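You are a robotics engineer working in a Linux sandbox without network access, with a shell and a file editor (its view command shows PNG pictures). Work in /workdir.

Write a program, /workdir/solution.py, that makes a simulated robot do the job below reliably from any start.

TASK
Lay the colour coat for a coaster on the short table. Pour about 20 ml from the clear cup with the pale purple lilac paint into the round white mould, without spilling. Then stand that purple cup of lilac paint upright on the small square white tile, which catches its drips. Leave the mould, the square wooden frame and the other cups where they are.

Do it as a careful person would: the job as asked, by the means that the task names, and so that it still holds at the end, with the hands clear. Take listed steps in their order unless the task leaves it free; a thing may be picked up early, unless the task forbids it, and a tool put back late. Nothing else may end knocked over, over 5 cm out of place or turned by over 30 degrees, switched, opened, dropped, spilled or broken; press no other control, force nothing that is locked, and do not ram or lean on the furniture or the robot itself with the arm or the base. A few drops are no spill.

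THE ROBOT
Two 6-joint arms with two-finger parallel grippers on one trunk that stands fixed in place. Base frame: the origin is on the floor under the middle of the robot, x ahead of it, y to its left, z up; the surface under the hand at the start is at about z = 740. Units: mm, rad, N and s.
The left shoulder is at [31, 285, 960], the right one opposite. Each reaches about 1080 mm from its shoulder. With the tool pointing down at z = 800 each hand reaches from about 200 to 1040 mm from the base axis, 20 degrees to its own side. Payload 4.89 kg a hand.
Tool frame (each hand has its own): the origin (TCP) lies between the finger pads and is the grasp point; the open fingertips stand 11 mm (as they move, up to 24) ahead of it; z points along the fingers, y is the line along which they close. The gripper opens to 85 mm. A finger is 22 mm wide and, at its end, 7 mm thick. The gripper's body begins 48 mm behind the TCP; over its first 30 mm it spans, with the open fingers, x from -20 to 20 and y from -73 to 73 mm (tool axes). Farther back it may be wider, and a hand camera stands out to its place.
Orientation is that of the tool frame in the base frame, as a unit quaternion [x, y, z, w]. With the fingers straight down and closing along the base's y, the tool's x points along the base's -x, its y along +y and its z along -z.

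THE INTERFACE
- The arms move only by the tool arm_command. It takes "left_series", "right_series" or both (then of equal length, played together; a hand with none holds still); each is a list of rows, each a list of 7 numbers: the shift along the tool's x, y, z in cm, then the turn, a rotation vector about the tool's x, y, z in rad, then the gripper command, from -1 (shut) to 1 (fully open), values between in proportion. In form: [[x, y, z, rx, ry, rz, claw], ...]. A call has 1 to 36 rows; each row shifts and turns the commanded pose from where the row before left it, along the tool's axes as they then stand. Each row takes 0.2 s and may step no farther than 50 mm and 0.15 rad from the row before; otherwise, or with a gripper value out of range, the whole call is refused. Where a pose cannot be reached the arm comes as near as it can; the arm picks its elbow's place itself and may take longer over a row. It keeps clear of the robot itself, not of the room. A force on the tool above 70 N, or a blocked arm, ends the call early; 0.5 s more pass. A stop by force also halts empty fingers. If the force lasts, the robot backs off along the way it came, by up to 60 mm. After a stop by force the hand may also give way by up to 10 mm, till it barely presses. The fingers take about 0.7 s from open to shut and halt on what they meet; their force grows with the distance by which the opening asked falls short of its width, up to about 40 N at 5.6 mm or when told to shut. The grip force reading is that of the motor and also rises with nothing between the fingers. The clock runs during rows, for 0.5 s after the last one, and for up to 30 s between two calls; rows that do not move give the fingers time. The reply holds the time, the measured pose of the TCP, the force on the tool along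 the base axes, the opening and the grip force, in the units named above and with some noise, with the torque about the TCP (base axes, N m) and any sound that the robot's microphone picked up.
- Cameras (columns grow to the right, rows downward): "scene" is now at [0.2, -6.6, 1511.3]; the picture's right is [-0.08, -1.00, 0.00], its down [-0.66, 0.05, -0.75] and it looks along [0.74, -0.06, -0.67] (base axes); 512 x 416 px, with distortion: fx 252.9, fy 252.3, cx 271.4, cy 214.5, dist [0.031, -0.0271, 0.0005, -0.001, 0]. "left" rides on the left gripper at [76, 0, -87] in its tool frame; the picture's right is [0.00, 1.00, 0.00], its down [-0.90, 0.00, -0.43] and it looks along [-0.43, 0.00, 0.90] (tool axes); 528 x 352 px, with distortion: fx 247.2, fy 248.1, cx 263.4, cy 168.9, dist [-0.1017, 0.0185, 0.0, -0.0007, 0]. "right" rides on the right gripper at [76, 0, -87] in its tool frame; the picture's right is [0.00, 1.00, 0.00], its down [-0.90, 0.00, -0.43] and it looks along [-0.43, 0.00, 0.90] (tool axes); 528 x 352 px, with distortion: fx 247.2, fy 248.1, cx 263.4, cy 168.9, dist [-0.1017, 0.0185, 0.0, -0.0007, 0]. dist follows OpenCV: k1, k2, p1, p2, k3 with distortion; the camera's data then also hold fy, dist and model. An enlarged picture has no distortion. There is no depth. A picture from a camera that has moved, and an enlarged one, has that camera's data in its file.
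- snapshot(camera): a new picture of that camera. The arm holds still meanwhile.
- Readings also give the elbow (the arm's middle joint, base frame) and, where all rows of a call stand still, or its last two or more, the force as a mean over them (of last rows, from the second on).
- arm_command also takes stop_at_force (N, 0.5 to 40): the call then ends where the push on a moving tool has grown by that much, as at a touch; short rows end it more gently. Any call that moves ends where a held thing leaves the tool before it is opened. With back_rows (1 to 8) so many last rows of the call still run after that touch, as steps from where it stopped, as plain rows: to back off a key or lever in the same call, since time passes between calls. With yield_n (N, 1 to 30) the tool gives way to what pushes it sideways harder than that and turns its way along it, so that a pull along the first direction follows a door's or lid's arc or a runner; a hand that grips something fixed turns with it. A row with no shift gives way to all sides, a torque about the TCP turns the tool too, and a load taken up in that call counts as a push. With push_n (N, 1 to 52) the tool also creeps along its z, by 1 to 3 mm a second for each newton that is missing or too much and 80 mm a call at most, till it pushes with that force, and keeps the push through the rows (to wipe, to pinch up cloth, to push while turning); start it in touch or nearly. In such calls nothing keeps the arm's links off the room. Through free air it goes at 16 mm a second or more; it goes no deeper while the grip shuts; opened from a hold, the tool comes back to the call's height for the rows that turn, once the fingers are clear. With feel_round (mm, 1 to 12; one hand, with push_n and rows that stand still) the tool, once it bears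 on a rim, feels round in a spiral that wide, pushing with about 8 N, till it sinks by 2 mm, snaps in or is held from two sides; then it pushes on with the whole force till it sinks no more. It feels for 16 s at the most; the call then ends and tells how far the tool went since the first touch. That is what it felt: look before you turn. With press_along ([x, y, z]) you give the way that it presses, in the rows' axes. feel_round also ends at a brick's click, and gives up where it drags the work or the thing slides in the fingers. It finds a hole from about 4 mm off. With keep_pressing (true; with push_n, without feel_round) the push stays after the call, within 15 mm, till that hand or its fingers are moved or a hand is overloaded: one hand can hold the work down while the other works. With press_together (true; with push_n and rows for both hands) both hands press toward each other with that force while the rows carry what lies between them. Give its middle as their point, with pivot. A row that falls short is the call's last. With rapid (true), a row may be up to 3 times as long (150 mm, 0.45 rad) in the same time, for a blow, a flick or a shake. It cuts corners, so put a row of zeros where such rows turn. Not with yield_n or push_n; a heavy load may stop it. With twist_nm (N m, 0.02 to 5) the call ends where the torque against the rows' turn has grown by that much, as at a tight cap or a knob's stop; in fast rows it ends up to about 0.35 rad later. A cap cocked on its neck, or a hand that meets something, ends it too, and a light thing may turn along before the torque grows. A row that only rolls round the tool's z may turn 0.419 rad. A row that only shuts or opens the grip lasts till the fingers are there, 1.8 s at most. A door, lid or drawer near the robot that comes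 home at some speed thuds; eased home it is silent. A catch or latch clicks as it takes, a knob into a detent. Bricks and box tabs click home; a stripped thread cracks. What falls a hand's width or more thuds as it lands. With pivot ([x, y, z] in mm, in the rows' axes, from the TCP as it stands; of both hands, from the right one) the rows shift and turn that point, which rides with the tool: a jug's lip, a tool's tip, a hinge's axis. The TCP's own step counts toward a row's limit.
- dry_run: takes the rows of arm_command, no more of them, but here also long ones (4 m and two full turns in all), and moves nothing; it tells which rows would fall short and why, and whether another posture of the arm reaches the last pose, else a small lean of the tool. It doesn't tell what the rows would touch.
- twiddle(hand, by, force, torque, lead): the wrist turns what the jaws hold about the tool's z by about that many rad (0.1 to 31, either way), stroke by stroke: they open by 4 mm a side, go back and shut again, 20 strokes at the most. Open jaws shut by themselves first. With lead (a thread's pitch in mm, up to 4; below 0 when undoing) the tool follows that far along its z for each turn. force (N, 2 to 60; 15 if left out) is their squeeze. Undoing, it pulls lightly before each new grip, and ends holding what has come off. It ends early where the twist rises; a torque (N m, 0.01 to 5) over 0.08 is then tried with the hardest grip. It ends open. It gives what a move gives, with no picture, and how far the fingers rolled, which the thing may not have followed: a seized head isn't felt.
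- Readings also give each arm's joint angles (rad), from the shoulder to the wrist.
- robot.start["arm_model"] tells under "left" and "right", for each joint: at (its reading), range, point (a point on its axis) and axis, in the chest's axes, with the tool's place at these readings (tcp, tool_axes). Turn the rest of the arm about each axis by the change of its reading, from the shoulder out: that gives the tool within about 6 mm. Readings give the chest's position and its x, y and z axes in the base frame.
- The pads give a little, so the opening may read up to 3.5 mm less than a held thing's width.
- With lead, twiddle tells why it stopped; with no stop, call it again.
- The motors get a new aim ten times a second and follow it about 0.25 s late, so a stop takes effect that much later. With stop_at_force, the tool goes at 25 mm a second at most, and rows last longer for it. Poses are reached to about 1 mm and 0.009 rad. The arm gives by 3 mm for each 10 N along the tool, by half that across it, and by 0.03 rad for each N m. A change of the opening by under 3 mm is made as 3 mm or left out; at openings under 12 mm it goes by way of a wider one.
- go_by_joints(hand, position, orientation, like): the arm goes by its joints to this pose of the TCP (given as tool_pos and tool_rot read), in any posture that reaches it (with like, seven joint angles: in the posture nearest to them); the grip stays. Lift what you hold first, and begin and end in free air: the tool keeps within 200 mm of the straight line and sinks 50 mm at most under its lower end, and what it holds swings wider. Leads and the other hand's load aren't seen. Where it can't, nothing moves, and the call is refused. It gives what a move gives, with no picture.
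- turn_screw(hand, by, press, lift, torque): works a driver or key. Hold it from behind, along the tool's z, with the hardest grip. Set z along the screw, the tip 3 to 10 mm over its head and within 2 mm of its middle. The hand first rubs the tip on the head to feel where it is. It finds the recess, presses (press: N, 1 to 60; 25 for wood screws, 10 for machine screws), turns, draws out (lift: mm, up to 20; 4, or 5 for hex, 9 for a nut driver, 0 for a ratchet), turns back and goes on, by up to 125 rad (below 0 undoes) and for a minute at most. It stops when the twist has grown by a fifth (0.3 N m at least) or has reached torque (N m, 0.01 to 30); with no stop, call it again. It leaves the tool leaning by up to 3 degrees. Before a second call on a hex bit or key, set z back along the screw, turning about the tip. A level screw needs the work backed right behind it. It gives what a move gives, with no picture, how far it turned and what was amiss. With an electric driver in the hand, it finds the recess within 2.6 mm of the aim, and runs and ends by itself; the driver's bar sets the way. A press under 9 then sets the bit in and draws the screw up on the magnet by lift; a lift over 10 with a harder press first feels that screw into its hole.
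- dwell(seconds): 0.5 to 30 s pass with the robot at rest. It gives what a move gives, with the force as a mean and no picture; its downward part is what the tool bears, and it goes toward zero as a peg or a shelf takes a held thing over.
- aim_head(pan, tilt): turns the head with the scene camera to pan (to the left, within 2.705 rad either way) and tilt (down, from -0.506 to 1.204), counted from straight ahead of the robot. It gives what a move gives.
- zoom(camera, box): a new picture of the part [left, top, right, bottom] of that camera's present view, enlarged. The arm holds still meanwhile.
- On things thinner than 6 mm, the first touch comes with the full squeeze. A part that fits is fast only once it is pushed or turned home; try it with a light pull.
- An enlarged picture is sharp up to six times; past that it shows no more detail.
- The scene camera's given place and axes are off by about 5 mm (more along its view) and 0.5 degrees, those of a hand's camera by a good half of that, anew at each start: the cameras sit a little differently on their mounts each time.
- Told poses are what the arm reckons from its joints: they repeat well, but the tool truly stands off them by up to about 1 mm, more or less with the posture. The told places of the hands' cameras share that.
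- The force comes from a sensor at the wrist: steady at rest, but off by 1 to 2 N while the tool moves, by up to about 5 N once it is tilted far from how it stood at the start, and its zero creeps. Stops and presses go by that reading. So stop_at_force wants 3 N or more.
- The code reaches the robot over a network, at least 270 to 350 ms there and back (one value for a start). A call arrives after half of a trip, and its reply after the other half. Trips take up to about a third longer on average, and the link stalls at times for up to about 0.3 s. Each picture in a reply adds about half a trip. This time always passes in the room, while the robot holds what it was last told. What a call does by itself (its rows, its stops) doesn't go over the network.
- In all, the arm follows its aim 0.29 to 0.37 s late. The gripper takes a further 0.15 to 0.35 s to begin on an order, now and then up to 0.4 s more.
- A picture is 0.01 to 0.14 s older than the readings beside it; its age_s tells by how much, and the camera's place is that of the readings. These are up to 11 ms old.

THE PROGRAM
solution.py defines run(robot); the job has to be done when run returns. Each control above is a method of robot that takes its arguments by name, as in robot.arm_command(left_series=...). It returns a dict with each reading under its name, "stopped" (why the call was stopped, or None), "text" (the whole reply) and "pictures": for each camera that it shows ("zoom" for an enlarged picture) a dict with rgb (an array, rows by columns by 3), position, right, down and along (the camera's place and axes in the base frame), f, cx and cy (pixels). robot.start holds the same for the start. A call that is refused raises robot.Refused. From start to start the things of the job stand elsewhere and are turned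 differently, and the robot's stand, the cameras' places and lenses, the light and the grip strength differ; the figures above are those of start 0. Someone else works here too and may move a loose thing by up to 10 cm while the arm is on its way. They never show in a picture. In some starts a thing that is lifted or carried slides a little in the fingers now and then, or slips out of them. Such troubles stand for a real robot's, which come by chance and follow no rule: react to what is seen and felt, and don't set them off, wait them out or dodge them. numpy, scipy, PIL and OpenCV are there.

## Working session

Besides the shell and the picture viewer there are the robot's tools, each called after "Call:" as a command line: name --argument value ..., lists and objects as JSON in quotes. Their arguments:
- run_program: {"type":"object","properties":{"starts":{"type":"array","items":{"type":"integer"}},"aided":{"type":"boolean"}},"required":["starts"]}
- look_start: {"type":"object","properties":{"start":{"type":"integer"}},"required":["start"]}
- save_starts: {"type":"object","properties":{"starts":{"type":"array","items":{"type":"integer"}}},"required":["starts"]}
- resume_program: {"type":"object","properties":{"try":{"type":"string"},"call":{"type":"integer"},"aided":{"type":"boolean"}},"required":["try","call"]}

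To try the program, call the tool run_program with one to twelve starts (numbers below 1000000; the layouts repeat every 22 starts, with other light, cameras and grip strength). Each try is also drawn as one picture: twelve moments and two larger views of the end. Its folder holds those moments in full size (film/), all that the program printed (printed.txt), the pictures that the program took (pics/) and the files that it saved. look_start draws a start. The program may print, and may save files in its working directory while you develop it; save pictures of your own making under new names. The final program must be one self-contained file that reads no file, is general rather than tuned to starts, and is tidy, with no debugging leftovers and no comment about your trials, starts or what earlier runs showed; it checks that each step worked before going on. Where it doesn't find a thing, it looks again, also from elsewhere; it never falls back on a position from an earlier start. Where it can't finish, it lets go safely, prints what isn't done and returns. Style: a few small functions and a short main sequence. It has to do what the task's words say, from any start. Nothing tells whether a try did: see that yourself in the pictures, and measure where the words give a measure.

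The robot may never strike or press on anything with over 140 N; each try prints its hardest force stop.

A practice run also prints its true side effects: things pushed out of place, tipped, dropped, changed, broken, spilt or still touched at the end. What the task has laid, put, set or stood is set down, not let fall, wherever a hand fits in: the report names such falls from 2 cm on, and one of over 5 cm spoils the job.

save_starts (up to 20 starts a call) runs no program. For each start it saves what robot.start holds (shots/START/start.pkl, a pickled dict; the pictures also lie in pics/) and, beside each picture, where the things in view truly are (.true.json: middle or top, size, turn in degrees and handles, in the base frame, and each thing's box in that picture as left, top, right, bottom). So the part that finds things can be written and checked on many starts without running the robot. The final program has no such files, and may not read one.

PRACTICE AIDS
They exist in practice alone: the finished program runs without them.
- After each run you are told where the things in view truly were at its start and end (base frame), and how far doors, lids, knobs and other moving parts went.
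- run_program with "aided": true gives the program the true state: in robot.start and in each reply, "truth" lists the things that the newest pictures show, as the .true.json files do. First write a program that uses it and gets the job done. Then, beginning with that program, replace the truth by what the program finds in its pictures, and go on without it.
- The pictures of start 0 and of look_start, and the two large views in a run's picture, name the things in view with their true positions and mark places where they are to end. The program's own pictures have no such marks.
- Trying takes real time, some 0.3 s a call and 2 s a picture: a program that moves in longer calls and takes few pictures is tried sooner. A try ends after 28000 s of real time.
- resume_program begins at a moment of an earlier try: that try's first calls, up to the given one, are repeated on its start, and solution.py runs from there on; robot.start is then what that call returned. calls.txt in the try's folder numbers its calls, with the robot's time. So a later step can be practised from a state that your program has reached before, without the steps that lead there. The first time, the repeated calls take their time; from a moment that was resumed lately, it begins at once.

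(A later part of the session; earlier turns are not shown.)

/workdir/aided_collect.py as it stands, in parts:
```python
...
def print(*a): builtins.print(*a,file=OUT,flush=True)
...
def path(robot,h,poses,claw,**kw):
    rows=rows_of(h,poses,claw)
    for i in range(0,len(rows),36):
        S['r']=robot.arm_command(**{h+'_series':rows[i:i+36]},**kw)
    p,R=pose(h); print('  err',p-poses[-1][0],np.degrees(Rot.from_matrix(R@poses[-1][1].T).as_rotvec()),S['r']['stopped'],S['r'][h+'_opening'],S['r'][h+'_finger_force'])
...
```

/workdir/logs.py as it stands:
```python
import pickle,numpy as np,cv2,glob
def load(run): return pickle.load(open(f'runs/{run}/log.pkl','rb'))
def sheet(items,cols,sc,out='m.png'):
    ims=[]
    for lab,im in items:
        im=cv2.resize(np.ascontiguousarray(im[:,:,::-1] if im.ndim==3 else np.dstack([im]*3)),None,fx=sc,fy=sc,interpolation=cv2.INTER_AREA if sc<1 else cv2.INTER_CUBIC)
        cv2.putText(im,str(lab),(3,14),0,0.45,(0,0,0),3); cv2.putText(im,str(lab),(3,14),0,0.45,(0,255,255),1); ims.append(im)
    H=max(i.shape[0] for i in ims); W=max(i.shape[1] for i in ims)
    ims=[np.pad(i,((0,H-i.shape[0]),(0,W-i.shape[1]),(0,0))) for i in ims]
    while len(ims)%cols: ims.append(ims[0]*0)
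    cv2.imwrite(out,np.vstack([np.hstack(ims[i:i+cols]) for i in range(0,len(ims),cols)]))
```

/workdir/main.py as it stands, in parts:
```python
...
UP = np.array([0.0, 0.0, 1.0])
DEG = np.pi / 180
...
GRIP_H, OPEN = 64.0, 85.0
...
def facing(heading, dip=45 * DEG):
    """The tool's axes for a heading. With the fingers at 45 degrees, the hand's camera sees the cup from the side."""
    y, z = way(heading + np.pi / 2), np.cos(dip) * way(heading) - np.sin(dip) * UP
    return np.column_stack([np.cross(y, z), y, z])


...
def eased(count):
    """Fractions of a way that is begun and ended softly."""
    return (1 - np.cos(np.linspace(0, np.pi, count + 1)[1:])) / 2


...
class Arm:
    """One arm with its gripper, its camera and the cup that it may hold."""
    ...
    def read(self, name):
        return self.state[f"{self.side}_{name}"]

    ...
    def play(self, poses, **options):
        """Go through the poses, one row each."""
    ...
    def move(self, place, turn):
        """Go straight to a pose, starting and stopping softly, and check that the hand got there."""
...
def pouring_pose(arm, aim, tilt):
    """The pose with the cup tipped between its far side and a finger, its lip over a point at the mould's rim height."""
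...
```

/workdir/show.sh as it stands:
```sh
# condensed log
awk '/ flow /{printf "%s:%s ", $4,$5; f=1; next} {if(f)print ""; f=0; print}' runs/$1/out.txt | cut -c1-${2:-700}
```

View /workdir/runs/011_start39/film.png

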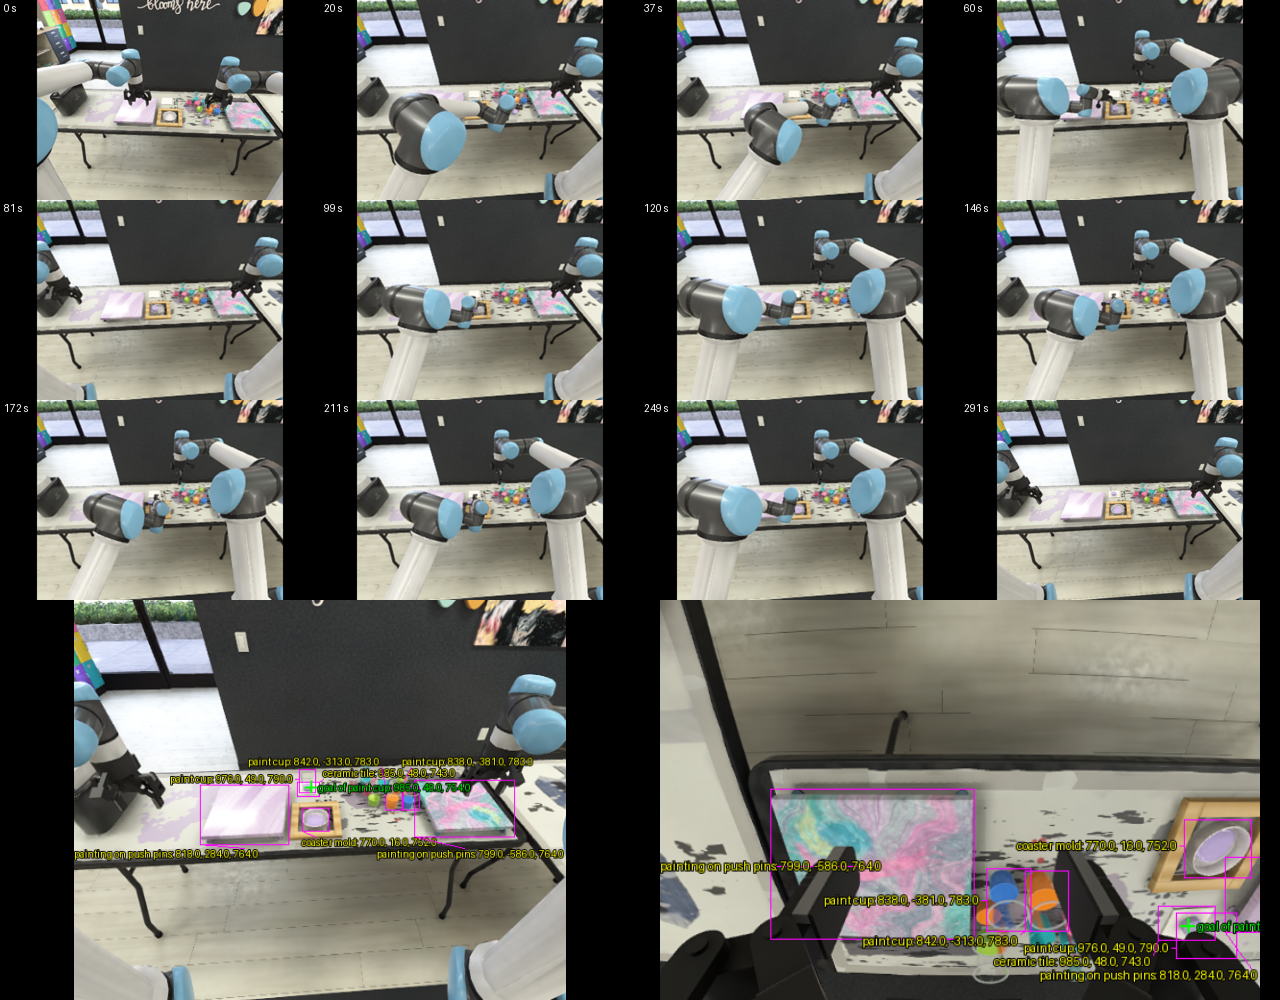

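```bash
cd /workdir && python3 -c "
from logs import *
import glob,os
for r in sorted(glob.glob('runs/01[01]_*')):
    r=os.path.basename(r); d=load(r)
    side=3 if max(g[4] for g in d['grip'])>max(g[6] for g in d['grip']) else 5
    out=[];last=None
    for g in d['grip']:
        if g[side]<80 and (last is None or abs(g[side]-last[0])>0.5 or abs(g[side+1]-last[1])>1.6):
            out.append(f'{g[0]}:{g[side]:.1f}/{g[side+1]:.1f}'); last=(g[side],g[side+1])
    held=[l.split('held')[1].split(' h ')[0].strip() for l in open(f'runs/{r}/out.txt') if ' held [' in l]
    print(r,' '.join(out)); print('     ',' | '.join(held))
"; sed -n 25,38p runs/011_start39/calls.txt | cut -c1-250
```

```text
010_start13 18:63.2/0.0 19:61.2/2.6 20:60.4/8.9 24:59.6/6.3
      [ 0.1 -1.6  1.1] [ 0.9 -0.4] | [ 2.5 -1.7  2.7] [1.1 0.0] | [ 3.8 -1.8  2.8] [-1.5  0.3] | [ 3.9 -1.8  2.9] [-1.5 -0.1] | [ 3.6 -1.8  2.9] [-1.4 -0.2]
010_start20 15:63.2/0.1 16:61.2/3.0 17:60.4/12.2 20:60.0/10.5 31:60.8/13.8 117:60.8/12.2 126:60.0/7.5 167:59.2/6.6
      [ 3.7  2.4 -2.0] [ 0.5 -0.4] | [-0.1  2.6 -1.0] [4.7 0.0] | [6.8 4.1 2.3] [-4.1 -5.5] | [6.5 2.1 3.7] [-6.4 -5.0] | [7.2 2.3 4.5] [-4.5  0.1] | [7.6 2.4 4.5] [-4.2 -0.3]
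010_start4 15:63.1/0.0 16:61.6/2.3 17:60.1/9.3 92:59.6/7.0
      [ 3.7  3.7 -2.6] [ 0.6 -0.3] | [ 0.5  3.1 -0.6] [ 0.8 -0.7] | [ 1.0  3.5 -0.3] [ 0.6 -0.7] | [4.2 3.5 3.3] [ 1.7 -0.5]
010_start6 15:64.5/1.8 16:63.2/7.9 20:62.4/5.9 30:60.8/6.9
      [1.3 2.4 0.2] [ 0.7 -0.2] | [4.4 2.4 0.5] [2.7 0.4] | [8.6 2.1 1.3] [3.2 1.3] | [9.1 1.9 1.0] [2.9 1.4] | [8.9 2.0 1.1] [2.7 1.9]
010_start7 15:63.3/0.1 16:61.2/1.8 17:60.0/7.8 20:59.1/5.6 59:59.1/3.0 78:57.6/7.3
      [ 1.9 -1.4 -0.5] [ 0.5 -1.0] | [ 0.3 -1.6  5.1] [ 3.0 -0.3] | [ 1.5 -3.1  9.6] [-0.5  0.7] | [ 1.5 -2.0 10.4] [0.3 1.4]
010_start8 15:63.2/0.1 16:61.5/2.2 17:60.8/6.9
      [ 2.0 -0.8 -1.5] [ 0.7 -0.3] | [ 1.3 -0.9 -0.8] [ 0.8 -0.2] | [ 1.2 -0.6 -0.6] [ 0.7 -0.4] | [ 1.3 -0.6 -1.0] [ 0.7 -0.1] | [ 1.2 -0.9 -0.7] [ 0.7 -0.3]
011_start22 15:63.2/0.0 16:62.1/0.1 17:60.0/10.9 31:58.8/7.4
      [-1.0 -0.8  1.9] [1.0 0.5] | [ 3.2 -1.3 -0.5] [0.9 0.1] | [ 3.7 -0.6  5.0] [ 0.6 -0.3] | [ 3.4 -0.3  5.2] [ 0.5 -0.0]
011_start23 15:64.0/1.5 16:62.9/5.1 17:61.9/10.0 31:61.1/8.3 81:60.1/4.8 100:59.5/4.9
      [ 3.5  0.3 -1.8] [ 0.6 -0.3] | [ 1.1  0.2 -0.5] [ 0.6 -0.4] | [7.3 1.2 0.7] [3.7 1.0] | [7.3 1.0 0.5] [4.1 1.0]
011_start24 15:63.3/0.0 16:61.9/3.6 17:61.2/9.0 20:60.4/8.0 21:60.0/6.3 31:59.3/4.8 75:58.7/4.1 77:57.6/7.8 87:56.0/4.7 93:54.7/3.4 94:60.8/13.9 95:59.3/12.1
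      [ 5.5  0.6 -3.2] [ 0.4 -0.0] | [2.2 0.8 1.2] [2.8 0.5] | [7.4 0.8 2.5] [4.4 2.2] | [13.1  0.8  6.1] [10.1  0.9] | [ 5.1  0.1 -7.2] [9.9 0.8]
011_start25 15:63.2/0.1 16:61.9/2.1 17:60.9/7.3 76:60.5/5.1
      [ 3.6 -1.6 -2.7] [ 0.7 -0.4] | [ 0.6 -1.8 -1.0] [ 0.6 -0.3] | [ 1.2 -1.9  2.5] [ 1.4 -0.7] | [ 1.4 -1.9  2.1] [ 1.6 -0.6]
011_start27 15:63.4/0.6 16:62.0/5.8 17:61.1/9.8
      [0.7 1.8 1.9] [ 0.6 -0.1] | [ 3.5  2.0 -0.1] [0.5 0.1] | [3.2 3.1 0.4] [ 0.1 -0.5] | [ 4.0  2.1 -0.0] [0.2 0.2] | [4.5 2.8 0.0] [0.3 0.8]
011_start31 15:63.1/0.0 16:62.4/2.0 17:60.0/8.4
      [-1.3 -3.1  2.1] [ 1.0 -0.3] | [ 2.9 -3.4 -0.2] [ 1.0 -0.6] | [ 5.5 -3.0  0.4] [ 0.4 -0.2] | [ 4.0 -3.7 -0.3] [ 0.4 -0.6]
011_start36 15:63.6/1.1 16:62.4/5.3 17:61.7/10.3 31:60.7/8.9 75:60.0/7.8
      [ 3.2 -1.9 -2.0] [1.2 0.2] | [ 0.7 -1.7 -1.3] [1.1 0.4] | [ 4.0 -1.3  1.1] [3.2 1.2] | [ 4.7 -2.0  0.7] [3.6 0.4]
011_start37 15:63.4/0.1 16:61.1/1.4 17:60.1/6.3 18:59.1/12.0 32:58.4/10.6 75:56.8/6.7
      [ 2.0 -1.5  1.6] [ 1.0 -0.3] | [ 5.8 -1.7 -1.0] [ 2.9 -0.5] | [ 7.9 -1.7  7.1] [ 4.3 -1.5] | [ 8.3 -1.7  7.1] [ 4.4 -1.6]
011_start38 18:63.2/0.1 19:60.8/0.1 20:59.5/8.3
      [ 4.3 -0.7 -1.6] [0.5 0.3] | [ 1.3 -0.7  1.0] [0.5 0.6] | [ 1.0 -0.6  0.2] [0.3 0.5] | [ 1.6 -1.2  0.2] [0.4 0.0] | [ 1.3 -1.0  0.2] [0.4 0.1]
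011_start39 15:64.1/1.1 16:62.3/7.6 19:61.9/4.8 20:61.2/3.3 29:60.1/0.1 30:57.2/0.1 31:54.0/0.1 32:51.1/0.0 33:47.9/0.1 50:63.4/0.1 51:61.2/2.4 52:60.1/8.1 104:60.1/5.4
      [ 2.2 -0.3 -1.2] [ 0.4 -0.5] | [ 6.8 -0.3 -1.0] [3.3 0.3] | [-3.3  1.0  3.0] [0.9 0.3] | [ 4.4  1.7 -1.4] [0.4 0.7] | [ 5.0  0.3 -1.6] [-2.0  1.0] | [ 8.9 -0.1 -1.1] [-7.0  0.7] | [ 8.8 -0.4 -1.3] [-7.1  0.6]
011_start40 15:63.2/0.0 16:68.2/2.2 17:60.5/10.2 57:60.5/7.5
      [ 1.8 -0.4  0.2] [ 0.5 -0.4] | [ 3.1  0.5 -0.2] [0.9 0.1] | [ 2.4 -0.2 -0.3] [0.8 0.9] | [ 2.8 -0.3 -0.3] [0.6 0.1]
011_start41 15:64.0/2.0 16:62.9/8.6
      [ 4.3  0.1 -1.9] [ 0.4 -0.5] | [ 3.0  0.8 -1.0] [ 0.5 -0.2] | [ 2.8  0.5 -0.7] [-0.0 -0.1] | [ 3.3  0.5 -0.8] [ 0.1 -0.3] | [ 3.0  0.3 -1.4] [ 0.2 -0.5]
25 51.8 s zoom
26 52.5 s snapshot
27 53.1 s zoom
28 54.9 s zoom
29 59.6 s arm_command
30 61.5 s arm_command
31 63.3 s arm_command
32 65.0 s arm_command
33 66.9 s arm_command
34 69.3 s arm_command
35 71.5 s arm_command
36 75.7 s arm_command
37 80.7 s arm_command
38 82.0 s aim_head
```

```bash
cd /workdir && cat > dumpprog.py <<'EOF'

def run(robot):
    s = robot.start
    side = "left" if s["left_opening"] < 70 else "right"
    arm = Arm.__new__(Arm); arm.robot, arm.side, arm.state = robot, side, s
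    arm.sign = 1 if side == "left" else -1
    arm.shoulder = np.array([31.0, 285.0 * arm.sign, 960.0])
    arm.width = 3 * round((arm.read("opening") - 0.33 * arm.read("finger_force")) / 3)
    f = facing(0.0).T
    arm.foot, arm.axis = f @ (-GRIP_H * UP), f @ UP
    aim = np.array([660.0, -110.0, 770.0])
    arm.move(*pouring_pose(arm, aim, 0.0))
    arm.play([pouring_pose(arm, aim, 115 * DEG * k) for k in eased(36)])
    robot.dwell(seconds=30)
    print(side, arm.width, arm.state["stopped"])
EOF
grep -v '#DBG' main.py > solution.py; cat dumpprog.py >> solution.py; for s in 27 31 37 41; do grep measure runs/011_start$s/out.txt; done
```

```text
[32 53s] measure left 48.7 level 0.3 puddle 0.0
[91 126s] measure left 25.1 level 24.0 puddle 19.5
[16 30s] STOPPED stopped in row 4 (right hand): the held thing left the tool; the commanded pose is now the measured one
[29 48s] measure left 44.5 level 0.2 puddle 0.0
[82 115s] measure left 18.1 level 26.6 puddle 20.4
[30 53s] measure left 37.5 level 1.2 puddle 0.0
[83 120s] measure left 22.5 level 16.2 puddle 20.9
[28 49s] measure left 41.3 level 0.4 puddle 0.0
[87 116s] measure left 24.2 level 17.4 puddle 18.8
```

Call:
resume_program --try "011_start31" --call 29 --aided true

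```text
start 31: the program ran to its end; ended at 96 s after 3 calls; force stops 0; side effects: cup lilac tipped; spilled 40 ml or g; cup lilac is still touched; something was spilt; picture: runs/012_start31/film.png
truly, at the start (base frame, mm): paint cup middle [766.0, -151.0, 783.0], turned -106.0 degrees; coaster mold middle [770.0, 15.0, 752.0], turned -90.0 degrees; ceramic tile middle [1040.0, -49.0, 743.0], turned -92.0 degrees; paint cup middle [842.0, -313.0, 783.0], turned -25.0 degrees; painting on push pins middle [818.0, 284.0, 764.0], turned -90.0 degrees; paint cup middle [863.0, -239.0, 783.0], turned -141.0 degrees; paint cup middle [838.0, -381.0, 783.0], turned 9.0 degrees; unpinned stretcher frame middle [770.0, 15.0, 749.0], turned -90.0 degrees
truly, at the end (base frame, mm): paint cup middle [665.0, -144.0, 847.0], turned 60.0 degrees; coaster mold middle [770.0, 15.0, 752.0], turned -90.0 degrees; ceramic tile middle [1040.0, -49.0, 743.0], turned -92.0 degrees; unpinned stretcher frame middle [770.0, 15.0, 749.0], turned -90.0 degrees; paint cup middle [863.0, -239.0, 783.0], turned -141.0 degrees; paint cup middle [842.0, -313.0, 783.0], turned -25.0 degrees; painting on push pins middle [818.0, 284.0, 764.0], turned -90.0 degrees; paint cup middle [933.0, -226.0, 783.0], turned -38.0 degrees; paint cup middle [958.0, -155.0, 783.0], turned -163.0 degrees; paint cup middle [838.0, -381.0, 783.0], turned 9.0 degrees; paint cup middle [956.0, -296.0, 783.0], turned -105.0 degrees; paint cup middle [1002.0, -222.0, 783.0], turned 14.0 degrees; paint cup middle [913.0, -402.0, 783.0], turned 83.0 degrees; paint cup middle [1000.0, -398.0, 783.0], turned 135.0 degrees
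right 57 None
```

Call:
resume_program --try "011_start31" --call 82 --aided true

```text
start 31: the program ran to its end; ended at 163 s after 3 calls; force stops 0; side effects: cup lilac tipped; spilled 23 ml or g; cup lilac is still touched; something was spilt; picture: runs/013_start31/film.png
truly, at the start (base frame, mm): paint cup middle [766.0, -151.0, 783.0], turned -106.0 degrees; coaster mold middle [770.0, 15.0, 752.0], turned -90.0 degrees; ceramic tile middle [1040.0, -49.0, 743.0], turned -92.0 degrees; paint cup middle [842.0, -313.0, 783.0], turned -25.0 degrees; painting on push pins middle [818.0, 284.0, 764.0], turned -90.0 degrees; paint cup middle [863.0, -239.0, 783.0], turned -141.0 degrees; paint cup middle [838.0, -381.0, 783.0], turned 9.0 degrees; unpinned stretcher frame middle [770.0, 15.0, 749.0], turned -90.0 degrees
truly, at the end (base frame, mm): paint cup middle [665.0, -144.0, 846.0], turned 57.0 degrees; coaster mold middle [770.0, 15.0, 752.0], turned -90.0 degrees; ceramic tile middle [1040.0, -49.0, 743.0], turned -92.0 degrees; unpinned stretcher frame middle [770.0, 15.0, 749.0], turned -90.0 degrees; paint cup middle [863.0, -239.0, 783.0], turned -141.0 degrees; paint cup middle [842.0, -313.0, 783.0], turned -25.0 degrees; painting on push pins middle [818.0, 284.0, 764.0], turned -90.0 degrees; paint cup middle [933.0, -226.0, 783.0], turned -38.0 degrees; paint cup middle [958.0, -155.0, 783.0], turned -163.0 degrees; paint cup middle [838.0, -381.0, 783.0], turned 9.0 degrees; paint cup middle [956.0, -296.0, 783.0], turned -105.0 degrees; paint cup middle [1002.0, -222.0, 783.0], turned 14.0 degrees; paint cup middle [913.0, -402.0, 783.0], turned 83.0 degrees; paint cup middle [1000.0, -398.0, 783.0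], turned 135.0 degrees
right 57 None
```

```bash
cd /workdir && tail -15 solution.py && ls runs | tail -4; for s in 22 23 24 25 36 38 40; do echo $s $(grep measure runs/011_start$s/out.txt); done
```

```text
def run(robot):
    s = robot.start
    side = "left" if s["left_opening"] < 70 else "right"
    arm = Arm.__new__(Arm); arm.robot, arm.side, arm.state = robot, side, s
    arm.sign = 1 if side == "left" else -1
    arm.shoulder = np.array([31.0, 285.0 * arm.sign, 960.0])
    arm.width = 3 * round((arm.read("opening") - 0.33 * arm.read("finger_force")) / 3)
    f = facing(0.0).T
    arm.foot, arm.axis = f @ (-GRIP_H * UP), f @ UP
    aim = np.array([660.0, -110.0, 770.0])
    arm.move(*pouring_pose(arm, aim, 0.0))
    arm.play([pouring_pose(arm, aim, 115 * DEG * k) for k in eased(36)])
    robot.dwell(seconds=30)
    print(side, arm.width, arm.state["stopped"])
011_start40
011_start41
012_start31
013_start31
22 [16 29s] STOPPED stopped in row 4 (right hand): the held thing left the tool; the commanded pose is now the measured one [29 48s] measure left 42.5 level -0.2 puddle 0.0 [86 115s] measure left 24.4 level 17.9 puddle 19.7
23 [29 48s] measure left 36.8 level -0.0 puddle 0.0 [90 120s] measure left 17.3 level 19.4 puddle 20.6
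24 [29 50s] measure left 38.9 level 0.9 puddle 0.0 [85 120s] measure left 21.2 level 18.6 puddle 19.5 [94 143s] STOPPED stopped in row 4 (left hand): the held thing left the tool; the commanded pose is now the measured one
25 [29 51s] measure left 40.3 level 0.3 puddle 0.0 [84 119s] measure left 22.5 level 18.2 puddle 19.7
36 [29 52s] measure left 40.9 level -0.4 puddle 0.0 [84 117s] measure left 22.8 level 17.8 puddle 19.0
38 [19 36s] STOPPED stopped in row 4 (left hand): the held thing left the tool; the commanded pose is now the measured one [35 58s] measure left 42.6 level 0.1 puddle 0.0 [92 127s] measure left 24.0 level 18.6 puddle 19.4
40 [16 33s] STOPPED stopped in row 4 (left hand): the held thing left the tool; the commanded pose is now the measured one [29 53s] measure left 45.3 level 0.4 puddle 0.0 [86 121s] measure left 27.9 level 17.7 puddle 18.8
```

Call:
resume_program --try "011_start27" --call 32 --aided true

```text
start 27: the program ran to its end; ended at 102 s after 3 calls; force stops 0; side effects: cup lilac tipped; spilled 45 ml or g; cup lilac is still touched; something was spilt; picture: runs/014_start27/film.png
truly, at the start (base frame, mm): paint cup middle [668.0, -153.0, 783.0], turned -86.0 degrees; coaster mold middle [770.0, 65.0, 752.0], turned -90.0 degrees; ceramic tile middle [974.0, 82.0, 743.0], turned -36.0 degrees; paint cup middle [842.0, -263.0, 783.0], turned -25.0 degrees; paint cup middle [863.0, -189.0, 783.0], turned -141.0 degrees; paint cup middle [838.0, -331.0, 783.0], turned 9.0 degrees; unpinned stretcher frame middle [770.0, 65.0, 749.0], turned -90.0 degrees; painting on push pins middle [818.0, 334.0, 764.0], turned -90.0 degrees; paint cup middle [933.0, -176.0, 783.0], turned -38.0 degrees; paint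 cup middle [913.0, -352.0, 783.0], turned 83.0 degrees; paint cup middle [956.0, -246.0, 783.0], turned -105.0 degrees; paint cup middle [958.0, -105.0, 783.0], turned -163.0 degrees; paint cup middle [1002.0, -172.0, 783.0], turned 14.0 degrees; painting on push pins middle [799.0, -536.0, 764.0], turned -90.0 degrees; paint cup middle [1000.0, -348.0, 783.0], turned 135.0 degrees
truly, at the end (base frame, mm): paint cup middle [671.0, -142.0, 842.0], turned 35.0 degrees; coaster mold middle [770.0, 65.0, 752.0], turned -90.0 degrees; ceramic tile middle [974.0, 82.0, 743.0], turned -36.0 degrees; paint cup middle [863.0, -189.0, 783.0], turned -141.0 degrees; paint cup middle [842.0, -263.0, 783.0], turned -25.0 degrees; unpinned stretcher frame middle [770.0, 65.0, 749.0], turned -90.0 degrees; paint cup middle [838.0, -331.0, 783.0], turned 9.0 degrees; painting on push pins middle [818.0, 334.0, 764.0], turned -90.0 degrees; paint cup middle [933.0, -176.0, 783.0], turned -38.0 degrees; paint cup middle [958.0, -105.0, 783.0], turned -163.0 degrees; paint cup middle [956.0, -246.0, 783.0], turned -105.0 degrees; paint cup middle [913.0, -352.0, 783.0], turned 83.0 degrees; paint cup middle [1002.0, -172.0, 783.0], turned 14.0 degrees; paint cup middle [1000.0, -348.0, 783.0], turned 135.0 degrees; painting on push pins middle [799.0, -536.0, 764.0], turned -90.0 degrees
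right 57 None
```

Call:
resume_program --try "011_start27" --call 91 --aided true

```text
start 27: the program ran to its end; ended at 175 s after 3 calls; force stops 0; side effects: cup lilac tipped; spilled 25 ml or g; cup lilac is still touched; something was spilt; picture: runs/015_start27/film.png
truly, at the start (base frame, mm): paint cup middle [668.0, -153.0, 783.0], turned -86.0 degrees; coaster mold middle [770.0, 65.0, 752.0], turned -90.0 degrees; ceramic tile middle [974.0, 82.0, 743.0], turned -36.0 degrees; paint cup middle [842.0, -263.0, 783.0], turned -25.0 degrees; paint cup middle [863.0, -189.0, 783.0], turned -141.0 degrees; paint cup middle [838.0, -331.0, 783.0], turned 9.0 degrees; unpinned stretcher frame middle [770.0, 65.0, 749.0], turned -90.0 degrees; painting on push pins middle [818.0, 334.0, 764.0], turned -90.0 degrees; paint cup middle [933.0, -176.0, 783.0], turned -38.0 degrees; paint cup middle [913.0, -352.0, 783.0], turned 83.0 degrees; paint cup middle [956.0, -246.0, 783.0], turned -105.0 degrees; paint cup middle [958.0, -105.0, 783.0], turned -163.0 degrees; paint cup middle [1002.0, -172.0, 783.0], turned 14.0 degrees; painting on push pins middle [799.0, -536.0, 764.0], turned -90.0 degrees; paint cup middle [1000.0, -348.0, 783.0], turned 135.0 degrees
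truly, at the end (base frame, mm): paint cup middle [674.0, -141.0, 840.0], turned 28.0 degrees; coaster mold middle [770.0, 65.0, 752.0], turned -90.0 degrees; ceramic tile middle [974.0, 82.0, 743.0], turned -36.0 degrees; paint cup middle [863.0, -189.0, 783.0], turned -141.0 degrees; paint cup middle [842.0, -263.0, 783.0], turned -25.0 degrees; unpinned stretcher frame middle [770.0, 65.0, 749.0], turned -90.0 degrees; paint cup middle [838.0, -331.0, 783.0], turned 9.0 degrees; painting on push pins middle [818.0, 334.0, 764.0], turned -90.0 degrees; paint cup middle [933.0, -176.0, 783.0], turned -38.0 degrees; paint cup middle [958.0, -105.0, 783.0], turned -163.0 degrees; paint cup middle [956.0, -246.0, 783.0], turned -105.0 degrees; paint cup middle [913.0, -352.0, 783.0], turned 83.0 degrees; paint cup middle [1002.0, -172.0, 783.0], turned 14.0 degrees; paint cup middle [1000.0, -348.0, 783.0], turned 135.0 degrees; painting on push pins middle [799.0, -536.0, 764.0], turned -90.0 degrees
right 57 None
```

Call:
resume_program --try "011_start37" --call 30 --aided true

```text
start 37: the program ran to its end; ended at 102 s after 3 calls; force stops 0; side effects: cup lilac tipped; spilled 38 ml or g; cup lilac is still touched; something was spilt; picture: runs/016_start37/film.png
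truly, at the start (base frame, mm): paint cup middle [729.0, -127.0, 783.0], turned 156.0 degrees; coaster mold middle [770.0, 65.0, 752.0], turned -90.0 degrees; ceramic tile middle [1009.0, 38.0, 743.0], turned 179.0 degrees; paint cup middle [842.0, -263.0, 783.0], turned -25.0 degrees; paint cup middle [838.0, -331.0, 783.0], turned 9.0 degrees; paint cup middle [863.0, -189.0, 783.0], turned -141.0 degrees; painting on push pins middle [818.0, 334.0, 764.0], turned -90.0 degrees; paint cup middle [933.0, -176.0, 783.0], turned -38.0 degrees; paint cup middle [913.0, -352.0, 783.0], turned 83.0 degrees; paint cup middle [956.0, -246.0, 783.0], turned -105.0 degrees; unpinned stretcher frame middle [770.0, 65.0, 749.0], turned -90.0 degrees; paint cup middle [958.0, -105.0, 783.0], turned -163.0 degrees; painting on push pins middle [799.0, -536.0, 764.0], turned -90.0 degrees
truly, at the end (base frame, mm): paint cup middle [679.0, -88.0, 846.0], turned 165.0 degrees; coaster mold middle [770.0, 65.0, 752.0], turned -90.0 degrees; ceramic tile middle [1009.0, 38.0, 743.0], turned 179.0 degrees; unpinned stretcher frame middle [770.0, 65.0, 749.0], turned -90.0 degrees; paint cup middle [863.0, -189.0, 783.0], turned -141.0 degrees; paint cup middle [842.0, -263.0, 783.0], turned -25.0 degrees; paint cup middle [933.0, -176.0, 783.0], turned -38.0 degrees; paint cup middle [838.0, -331.0, 783.0], turned 9.0 degrees; paint cup middle [958.0, -105.0, 783.0], turned -163.0 degrees; paint cup middle [956.0, -246.0, 783.0], turned -105.0 degrees; paint cup middle [1002.0, -172.0, 783.0], turned 14.0 degrees; paint cup middle [913.0, -352.0, 783.0], turned 83.0 degrees; paint cup middle [1000.0, -348.0, 783.0], turned 135.0 degrees
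left 54 None
```

Call:
resume_program --try "011_start37" --call 83 --aided true

```text
start 37: the program ran to its end; ended at 170 s after 3 calls; force stops 0; side effects: cup lilac tipped; spilled 19 ml or g; cup lilac is still touched; something was spilt; picture: runs/017_start37/film.png
truly, at the start (base frame, mm): paint cup middle [729.0, -127.0, 783.0], turned 156.0 degrees; coaster mold middle [770.0, 65.0, 752.0], turned -90.0 degrees; ceramic tile middle [1009.0, 38.0, 743.0], turned 179.0 degrees; paint cup middle [842.0, -263.0, 783.0], turned -25.0 degrees; paint cup middle [838.0, -331.0, 783.0], turned 9.0 degrees; paint cup middle [863.0, -189.0, 783.0], turned -141.0 degrees; painting on push pins middle [818.0, 334.0, 764.0], turned -90.0 degrees; paint cup middle [933.0, -176.0, 783.0], turned -38.0 degrees; paint cup middle [913.0, -352.0, 783.0], turned 83.0 degrees; paint cup middle [956.0, -246.0, 783.0], turned -105.0 degrees; unpinned stretcher frame middle [770.0, 65.0, 749.0], turned -90.0 degrees; paint cup middle [958.0, -105.0, 783.0], turned -163.0 degrees; painting on push pins middle [799.0, -536.0, 764.0], turned -90.0 degrees
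truly, at the end (base frame, mm): paint cup middle [679.0, -96.0, 840.0], turned 169.0 degrees; coaster mold middle [770.0, 65.0, 752.0], turned -90.0 degrees; ceramic tile middle [1009.0, 38.0, 743.0], turned 179.0 degrees; unpinned stretcher frame middle [770.0, 65.0, 749.0], turned -90.0 degrees; paint cup middle [863.0, -189.0, 783.0], turned -141.0 degrees; paint cup middle [842.0, -263.0, 783.0], turned -25.0 degrees; paint cup middle [933.0, -176.0, 783.0], turned -38.0 degrees; paint cup middle [838.0, -331.0, 783.0], turned 9.0 degrees; paint cup middle [958.0, -105.0, 783.0], turned -163.0 degrees; paint cup middle [956.0, -246.0, 783.0], turned -105.0 degrees; paint cup middle [1002.0, -172.0, 783.0], turned 14.0 degrees; paint cup middle [913.0, -352.0, 783.0], turned 83.0 degrees; paint cup middle [1000.0, -348.0, 783.0], turned 135.0 degrees
left 54 None
```

Call:
resume_program --try "011_start41" --call 28 --aided true

```text
start 41: the program ran to its end; ended at 97 s after 3 calls; force stops 0; side effects: cup lilac tipped; spilled 38 ml or g; cup lilac is still touched; something was spilt; picture: runs/018_start41/film.png
truly, at the start (base frame, mm): paint cup middle [735.0, -206.0, 783.0], turned 64.0 degrees; coaster mold middle [770.0, 15.0, 752.0], turned -90.0 degrees; ceramic tile middle [952.0, -42.0, 743.0], turned -81.0 degrees; painting on push pins middle [818.0, 284.0, 764.0], turned -90.0 degrees; unpinned stretcher frame middle [770.0, 15.0, 749.0], turned -90.0 degrees; paint cup middle [842.0, -313.0, 783.0], turned -25.0 degrees; paint cup middle [863.0, -239.0, 783.0], turned -141.0 degrees; paint cup middle [838.0, -381.0, 783.0], turned 9.0 degrees
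truly, at the end (base frame, mm): paint cup middle [674.0, -79.0, 847.0], turned -53.0 degrees; coaster mold middle [770.0, 15.0, 752.0], turned -90.0 degrees; ceramic tile middle [952.0, -42.0, 743.0], turned -81.0 degrees; unpinned stretcher frame middle [770.0, 15.0, 749.0], turned -90.0 degrees; paint cup middle [863.0, -239.0, 783.0], turned -141.0 degrees; paint cup middle [842.0, -313.0, 783.0], turned -25.0 degrees; paint cup middle [933.0, -226.0, 783.0], turned -38.0 degrees; paint cup middle [958.0, -155.0, 783.0], turned -163.0 degrees; paint cup middle [838.0, -381.0, 783.0], turned 9.0 degrees; paint cup middle [956.0, -296.0, 783.0], turned -105.0 degrees; paint cup middle [1002.0, -222.0, 783.0], turned 14.0 degrees; paint cup middle [913.0, -402.0, 783.0], turned 83.0 degrees; painting on push pins middle [818.0, 284.0, 764.0], turned -90.0 degrees; paint cup middle [1000.0, -398.0, 783.0], turned 135.0 degrees
left 60 None
```

Call:
resume_program --try "011_start41" --call 87 --aided true

```text
start 41: the program ran to its end; ended at 165 s after 3 calls; force stops 0; side effects: cup lilac tipped; spilled 22 ml or g; cup lilac is still touched; something was spilt; picture: runs/019_start41/film.png
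truly, at the start (base frame, mm): paint cup middle [735.0, -206.0, 783.0], turned 64.0 degrees; coaster mold middle [770.0, 15.0, 752.0], turned -90.0 degrees; ceramic tile middle [952.0, -42.0, 743.0], turned -81.0 degrees; painting on push pins middle [818.0, 284.0, 764.0], turned -90.0 degrees; unpinned stretcher frame middle [770.0, 15.0, 749.0], turned -90.0 degrees; paint cup middle [842.0, -313.0, 783.0], turned -25.0 degrees; paint cup middle [863.0, -239.0, 783.0], turned -141.0 degrees; paint cup middle [838.0, -381.0, 783.0], turned 9.0 degrees
truly, at the end (base frame, mm): paint cup middle [674.0, -80.0, 847.0], turned -53.0 degrees; coaster mold middle [770.0, 15.0, 752.0], turned -90.0 degrees; ceramic tile middle [952.0, -42.0, 743.0], turned -81.0 degrees; unpinned stretcher frame middle [770.0, 15.0, 749.0], turned -90.0 degrees; paint cup middle [863.0, -239.0, 783.0], turned -141.0 degrees; paint cup middle [842.0, -313.0, 783.0], turned -25.0 degrees; paint cup middle [933.0, -226.0, 783.0], turned -38.0 degrees; paint cup middle [958.0, -155.0, 783.0], turned -163.0 degrees; paint cup middle [838.0, -381.0, 783.0], turned 9.0 degrees; paint cup middle [956.0, -296.0, 783.0], turned -105.0 degrees; paint cup middle [1002.0, -222.0, 783.0], turned 14.0 degrees; paint cup middle [913.0, -402.0, 783.0], turned 83.0 degrees; painting on push pins middle [818.0, 284.0, 764.0], turned -90.0 degrees; paint cup middle [1000.0, -398.0, 783.0], turned 135.0 degrees
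left 60 None
```

```bash
cd /workdir && sed -i 's/115 \* DEG \* k/150 * DEG * k/; s/    robot.dwell(seconds=30)/    for _ in range(4): robot.dwell(seconds=30)/; s/660.0, -110.0, 770.0/660.0, -110.0, 800.0/' dumpprog.py && grep -v '#DBG' main.py > solution.py; cat dumpprog.py >> solution.py
python3 -c "
import cv2,numpy as np,glob
ims=[]
for s in (31,27,37,41):
    f=sorted(glob.glob(f'runs/011_start{s}/puddle*.jpg'))
    ims.append(np.vstack([cv2.imread(f[k]) for k in (-2,-1)]))
cv2.imwrite('m.png',np.hstack(ims))"
```

```text
(no output)
```

Call:
resume_program --try "011_start41" --call 28 --aided true

```text
start 41: the program ran to its end; ended at 187 s after 6 calls; force stops 0; side effects: cup lilac tipped; spilled 38 ml or g; cup lilac is still touched; something was spilt; picture: runs/020_start41/film.png
truly, at the start (base frame, mm): paint cup middle [735.0, -206.0, 783.0], turned 64.0 degrees; coaster mold middle [770.0, 15.0, 752.0], turned -90.0 degrees; ceramic tile middle [952.0, -42.0, 743.0], turned -81.0 degrees; painting on push pins middle [818.0, 284.0, 764.0], turned -90.0 degrees; unpinned stretcher frame middle [770.0, 15.0, 749.0], turned -90.0 degrees; paint cup middle [842.0, -313.0, 783.0], turned -25.0 degrees; paint cup middle [863.0, -239.0, 783.0], turned -141.0 degrees; paint cup middle [838.0, -381.0, 783.0], turned 9.0 degrees
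truly, at the end (base frame, mm): paint cup middle [674.0, -79.0, 877.0], turned -53.0 degrees; coaster mold middle [770.0, 15.0, 752.0], turned -90.0 degrees; ceramic tile middle [952.0, -42.0, 743.0], turned -81.0 degrees; unpinned stretcher frame middle [770.0, 15.0, 749.0], turned -90.0 degrees; paint cup middle [863.0, -239.0, 783.0], turned -141.0 degrees; paint cup middle [842.0, -313.0, 783.0], turned -25.0 degrees; paint cup middle [933.0, -226.0, 783.0], turned -38.0 degrees; paint cup middle [958.0, -155.0, 783.0], turned -163.0 degrees; paint cup middle [838.0, -381.0, 783.0], turned 9.0 degrees; paint cup middle [956.0, -296.0, 783.0], turned -105.0 degrees; paint cup middle [1002.0, -222.0, 783.0], turned 14.0 degrees; paint cup middle [913.0, -402.0, 783.0], turned 83.0 degrees; painting on push pins middle [818.0, 284.0, 764.0], turned -90.0 degrees; paint cup middle [1000.0, -398.0, 783.0], turned 135.0 degrees
left 60 None
```

Call:
resume_program --try "011_start41" --call 87 --aided true

```text
start 41: the program ran to its end; ended at 255 s after 6 calls; force stops 0; side effects: cup lilac tipped; spilled 22 ml or g; cup lilac is still touched; something was spilt; picture: runs/021_start41/film.png
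truly, at the start (base frame, mm): paint cup middle [735.0, -206.0, 783.0], turned 64.0 degrees; coaster mold middle [770.0, 15.0, 752.0], turned -90.0 degrees; ceramic tile middle [952.0, -42.0, 743.0], turned -81.0 degrees; painting on push pins middle [818.0, 284.0, 764.0], turned -90.0 degrees; unpinned stretcher frame middle [770.0, 15.0, 749.0], turned -90.0 degrees; paint cup middle [842.0, -313.0, 783.0], turned -25.0 degrees; paint cup middle [863.0, -239.0, 783.0], turned -141.0 degrees; paint cup middle [838.0, -381.0, 783.0], turned 9.0 degrees
truly, at the end (base frame, mm): paint cup middle [674.0, -80.0, 876.0], turned -52.0 degrees; coaster mold middle [770.0, 15.0, 752.0], turned -90.0 degrees; ceramic tile middle [952.0, -42.0, 743.0], turned -81.0 degrees; unpinned stretcher frame middle [770.0, 15.0, 749.0], turned -90.0 degrees; paint cup middle [863.0, -239.0, 783.0], turned -141.0 degrees; paint cup middle [842.0, -313.0, 783.0], turned -25.0 degrees; paint cup middle [933.0, -226.0, 783.0], turned -38.0 degrees; paint cup middle [958.0, -155.0, 783.0], turned -163.0 degrees; paint cup middle [838.0, -381.0, 783.0], turned 9.0 degrees; paint cup middle [956.0, -296.0, 783.0], turned -105.0 degrees; paint cup middle [1002.0, -222.0, 783.0], turned 14.0 degrees; paint cup middle [913.0, -402.0, 783.0], turned 83.0 degrees; painting on push pins middle [818.0, 284.0, 764.0], turned -90.0 degrees; paint cup middle [1000.0, -398.0, 783.0], turned 135.0 degrees
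left 60 None
```

View /workdir/m.png

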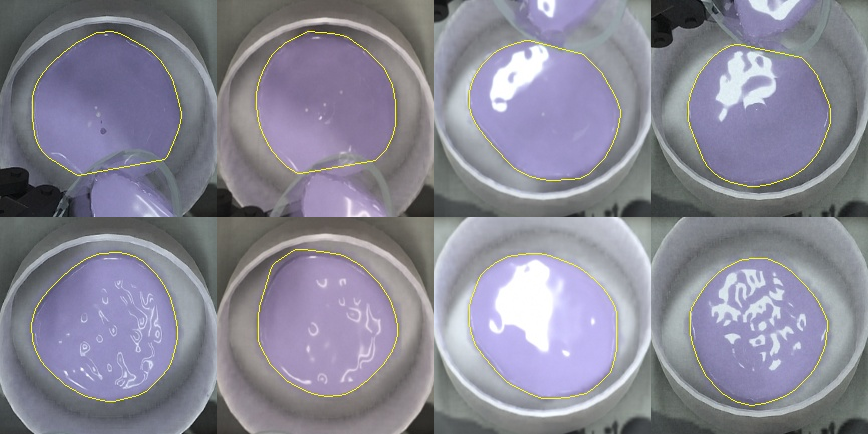

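```bash
cd /workdir && python3 -c "
from logs import *
import glob,os
rows=[]
for r in sorted(glob.glob('runs/01[01]_*')):
    r=os.path.basename(r); d=load(r)
    side=3 if max(g[4] for g in d['grip'])>max(g[6] for g in d['grip']) else 5
    cam='left' if side==3 else 'right'
    first=[g for g in d['grip'] if g[side]<80][:3]
    def rel(e):
        t=[t for t in e['truth'] if t['name']=='paint cup']
        p=e['pic']; 
        if not t: return None
        t=min(t,key=lambda t:np.linalg.norm(np.array(t['centre'])-p['position']))
        y=p['right']; h=np.degrees(np.arctan2(-y[0],y[1]))
        return round((t['yaw']-h)%36)
    own=[e for e in d['log'] if e['cam']==cam]
    before=[e for e in own if e['n']<first[0][0]][-1]
    seq=[]
    for e in own:
        if e['n']>first[0][0]:
            g=[g for g in d['grip'] if g[0]<e['n']][-1]
            if g[side]<80:
                s=f'{rel(e)}:{g[side]:.1f}/{g[side+1]:.0f}'
                if not seq or seq[-1]!=s: seq.append(s)
    rows.append((rel(before),r[4:],' '.join(f'{g[side]:.1f}/{g[side+1]:.1f}' for g in first),' '.join(seq)))
for x in sorted(rows): print(*x,sep='  | ')
"
```

```text
1  | start22  | 63.2/0.0 62.1/0.1 60.0/10.9  | 1:60.0/11 1:60.0/10 36:58.8/7
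1  | start31  | 63.1/0.0 62.4/2.0 60.0/8.4  | 1:60.0/8 1:60.0/9 1:60.0/8
1  | start7  | 63.3/0.1 61.2/1.8 60.0/7.8  | 1:60.0/8 0:59.1/5 0:59.1/6 0:57.6/8 0:57.6/7 36:57.6/7
3  | start13  | 63.2/0.0 61.2/2.6 60.4/8.9  | 3:60.4/9 0:59.6/6 1:59.6/6 0:59.6/6 1:59.6/6 36:59.6/6
3  | start38  | 63.2/0.1 60.8/0.1 59.5/8.3  | 3:59.5/8 2:59.5/8 3:59.5/8 2:59.5/8
4  | start8  | 63.2/0.1 61.5/2.2 60.8/6.9  | 4:60.8/7 5:60.8/7 5:60.8/6
5  | start4  | 63.1/0.0 61.6/2.3 60.1/9.3  | 3:60.1/9 3:60.1/8 1:59.6/7
6  | start25  | 63.2/0.1 61.9/2.1 60.9/7.3  | 6:60.9/7 5:60.9/7 5:60.9/8 1:60.5/5 1:60.5/6
15  | start24  | 63.3/0.0 61.9/3.6 61.2/9.0  | 16:61.2/9 11:60.0/6 7:57.6/8 5:56.0/5 3:59.3/12
15  | start41  | 64.0/2.0 62.9/8.6 62.9/8.1  | 15:62.9/9 15:62.9/8 14:62.9/8
16  | start6  | 64.5/1.8 63.2/7.9 62.9/7.3  | 17:63.2/8 17:62.4/6 12:60.8/7 12:60.8/6
17  | start23  | 64.0/1.5 62.9/5.1 61.9/10.0  | 17:61.9/10 17:61.9/9 17:61.9/10 7:60.1/5
17  | start39  | 64.1/1.1 62.3/7.6 61.9/4.8  | 17:62.3/8 10:61.2/3 34:60.1/8 35:60.1/7 35:60.1/8 34:60.1/5 34:60.1/6
18  | start27  | 63.4/0.6 62.0/5.8 61.1/9.8  | 19:61.1/10
20  | start36  | 63.6/1.1 62.4/5.3 61.7/10.3  | 20:61.7/10 20:61.7/11 26:60.0/7 26:60.0/8
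30  | start20  | 63.2/0.1 61.2/3.0 60.4/12.2  | 32:60.4/12 34:60.0/12 34:60.0/10 2:60.8/13 2:60.8/14 3:60.0/8 3:59.6/8 3:59.2/7 2:59.2/6
32  | start37  | 63.4/0.1 61.1/1.4 60.1/6.3  | 32:59.1/12 32:59.1/11 30:56.8/7 30:56.8/6
32  | start40  | 63.2/0.0 68.2/2.2 60.5/10.2  | 32:60.5/10 32:60.5/7 32:60.5/8
```

```bash
cd /workdir && sh show.sh 011_start24 400 | tail -14; python3 -c "
from logs import *
d=load('011_start24')
print([(g[0],g[3],g[4]) for g in d['grip'] if g[0]>72])
import cv2,glob
f=sorted(glob.glob('runs/011_start24/held*.jpg')); print(f)
cv2.imwrite('m.png',np.vstack([cv2.imread(x) for x in f[-2:]]))
"
```

```text
[79 116s] find mould [816.3 115.7 763.8   2.7] q 0.80 2nd 0.17 true [820.0, 115.0, 752.0]
[82 120s] find mould [817.0 113.8 769.7   3.3] q 0.79 2nd 0.00 true [820.0, 115.0, 752.0]
[84 120s] held [7.4 0.8 2.5] [4.4 2.2] h 14.57 V 21.2 q 0.49 54.0 57.6 7.8 ([802.0, 140.0, 857.0], 2)
[85 120s] measure left 21.2 level 18.6 puddle 19.5
[90 135s] held [13.1  0.8  6.1] [10.1  0.9] h 13.63 V 19.7 q 0.51 54.0 56.0 4.8 ([982.0, 130.0, 835.0], 7)
[92 135s] find tile [1021.8  128.1  745.5    1.2] q 0.76 2nd 0.34 true [1024.0, 128.0, 743.0]
[94 143s] STOPPED stopped in row 4 (left hand): the held thing left the tool; the commanded pose is now the measured one
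[95 144s] STOPPED stopped in row 3 (left hand): the force on the tool changed by as much as was asked; the commanded pose now lies on the row's line, as far along as the tool got
[95 144s] down left [1019.0  128.0  761.6] [1019.3  128.0  747.0] True [2.1, -0.1, 2.4]
[98 146s] held [ 5.1  0.1 -7.2] [9.9 0.8] h 15.14 V 22.2 q 0.53 54.0 59.3 12.2 ([1015.0, 127.0, 800.0], 0)
[100 152s] STOPPED stopped in row 8 (left hand): the force on the tool changed by as much as was asked; the commanded pose now lies on the row's line, as far along as the tool got
[100 152s] down left [1019.1  128.1  747.1] [1019.3  128.0  747.0] True [2.3, -0.6, 2.0]
[104 157s] find cup [1019.7  128.7  746.0   15.6] q 0.74 2nd 0.09 true [1021.0, 128.0, 790.0]
[104 157s] find tile [1022.1  128.4  745.3    1.2] q 0.91 2nd 0.27 true [1024.0, 128.0, 743.0]
[(73, 59.3, 4.4), (75, 58.7, 4.1), (76, 58.3, 2.9), (77, 57.6, 7.8), (80, 57.6, 8.0), (86, 57.6, 8.4), (87, 56.0, 4.7), (88, 56.0, 4.8), (93, 54.7, 3.4), (94, 60.8, 13.9), (95, 59.3, 12.1), (96, 59.3, 12.2), (99, 59.3, 12.0), (100, 59.3, 12.2), (101, 85.1, 0.1), (102, 85.1, 0.0), (105, 85.1, 0.1), (106, 85.1, 0.1)]
['runs/011_start24/held019.jpg', 'runs/011_start24/held028.jpg', 'runs/011_start24/held084.jpg', 'runs/011_start24/held090.jpg', 'runs/011_start24/held098.jpg']
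```

View /workdir/m.png

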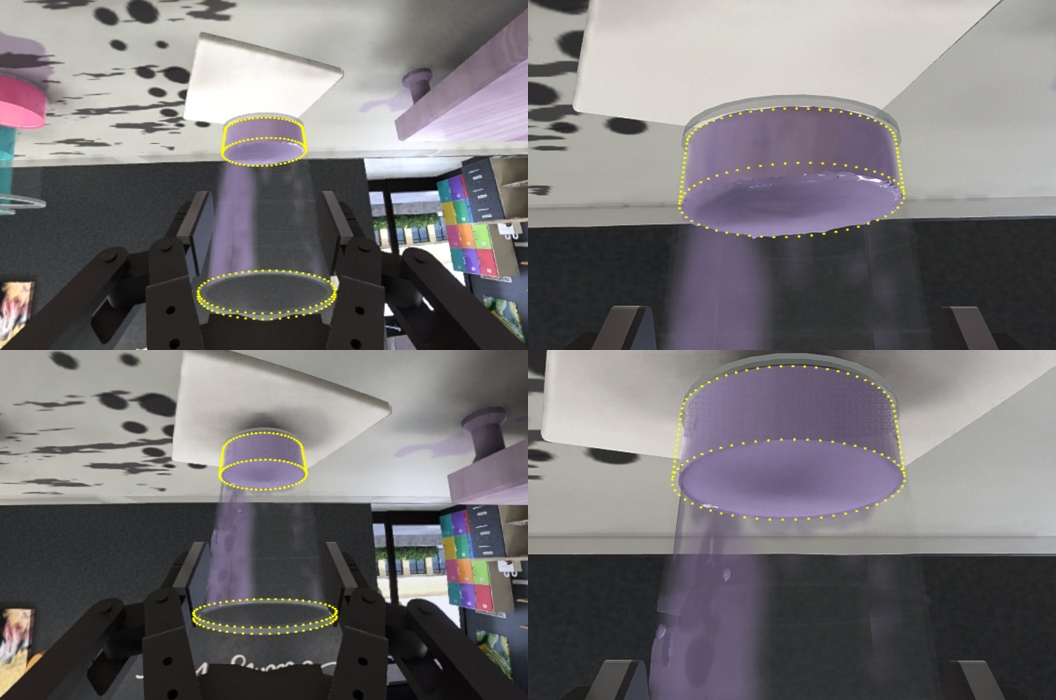

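```bash
cd /workdir && python3 -c "
import cv2,glob,numpy as np
f=sorted(glob.glob('runs/011_start31/held*.jpg'))[-2:]+sorted(glob.glob('runs/011_start27/held*.jpg'))[-3:]+sorted(glob.glob('runs/011_start37/held*.jpg'))[:1]; print(f)
ims=[cv2.imread(x)[:,528:] for x in f]
cv2.imwrite('m.png',np.vstack([np.hstack(ims[i:i+2]) for i in (0,2,4)]))
"
```

```text
['runs/011_start31/held081.jpg', 'runs/011_start31/held088.jpg', 'runs/011_start27/held090.jpg', 'runs/011_start27/held096.jpg', 'runs/011_start27/held101.jpg', 'runs/011_start37/held020.jpg']
```

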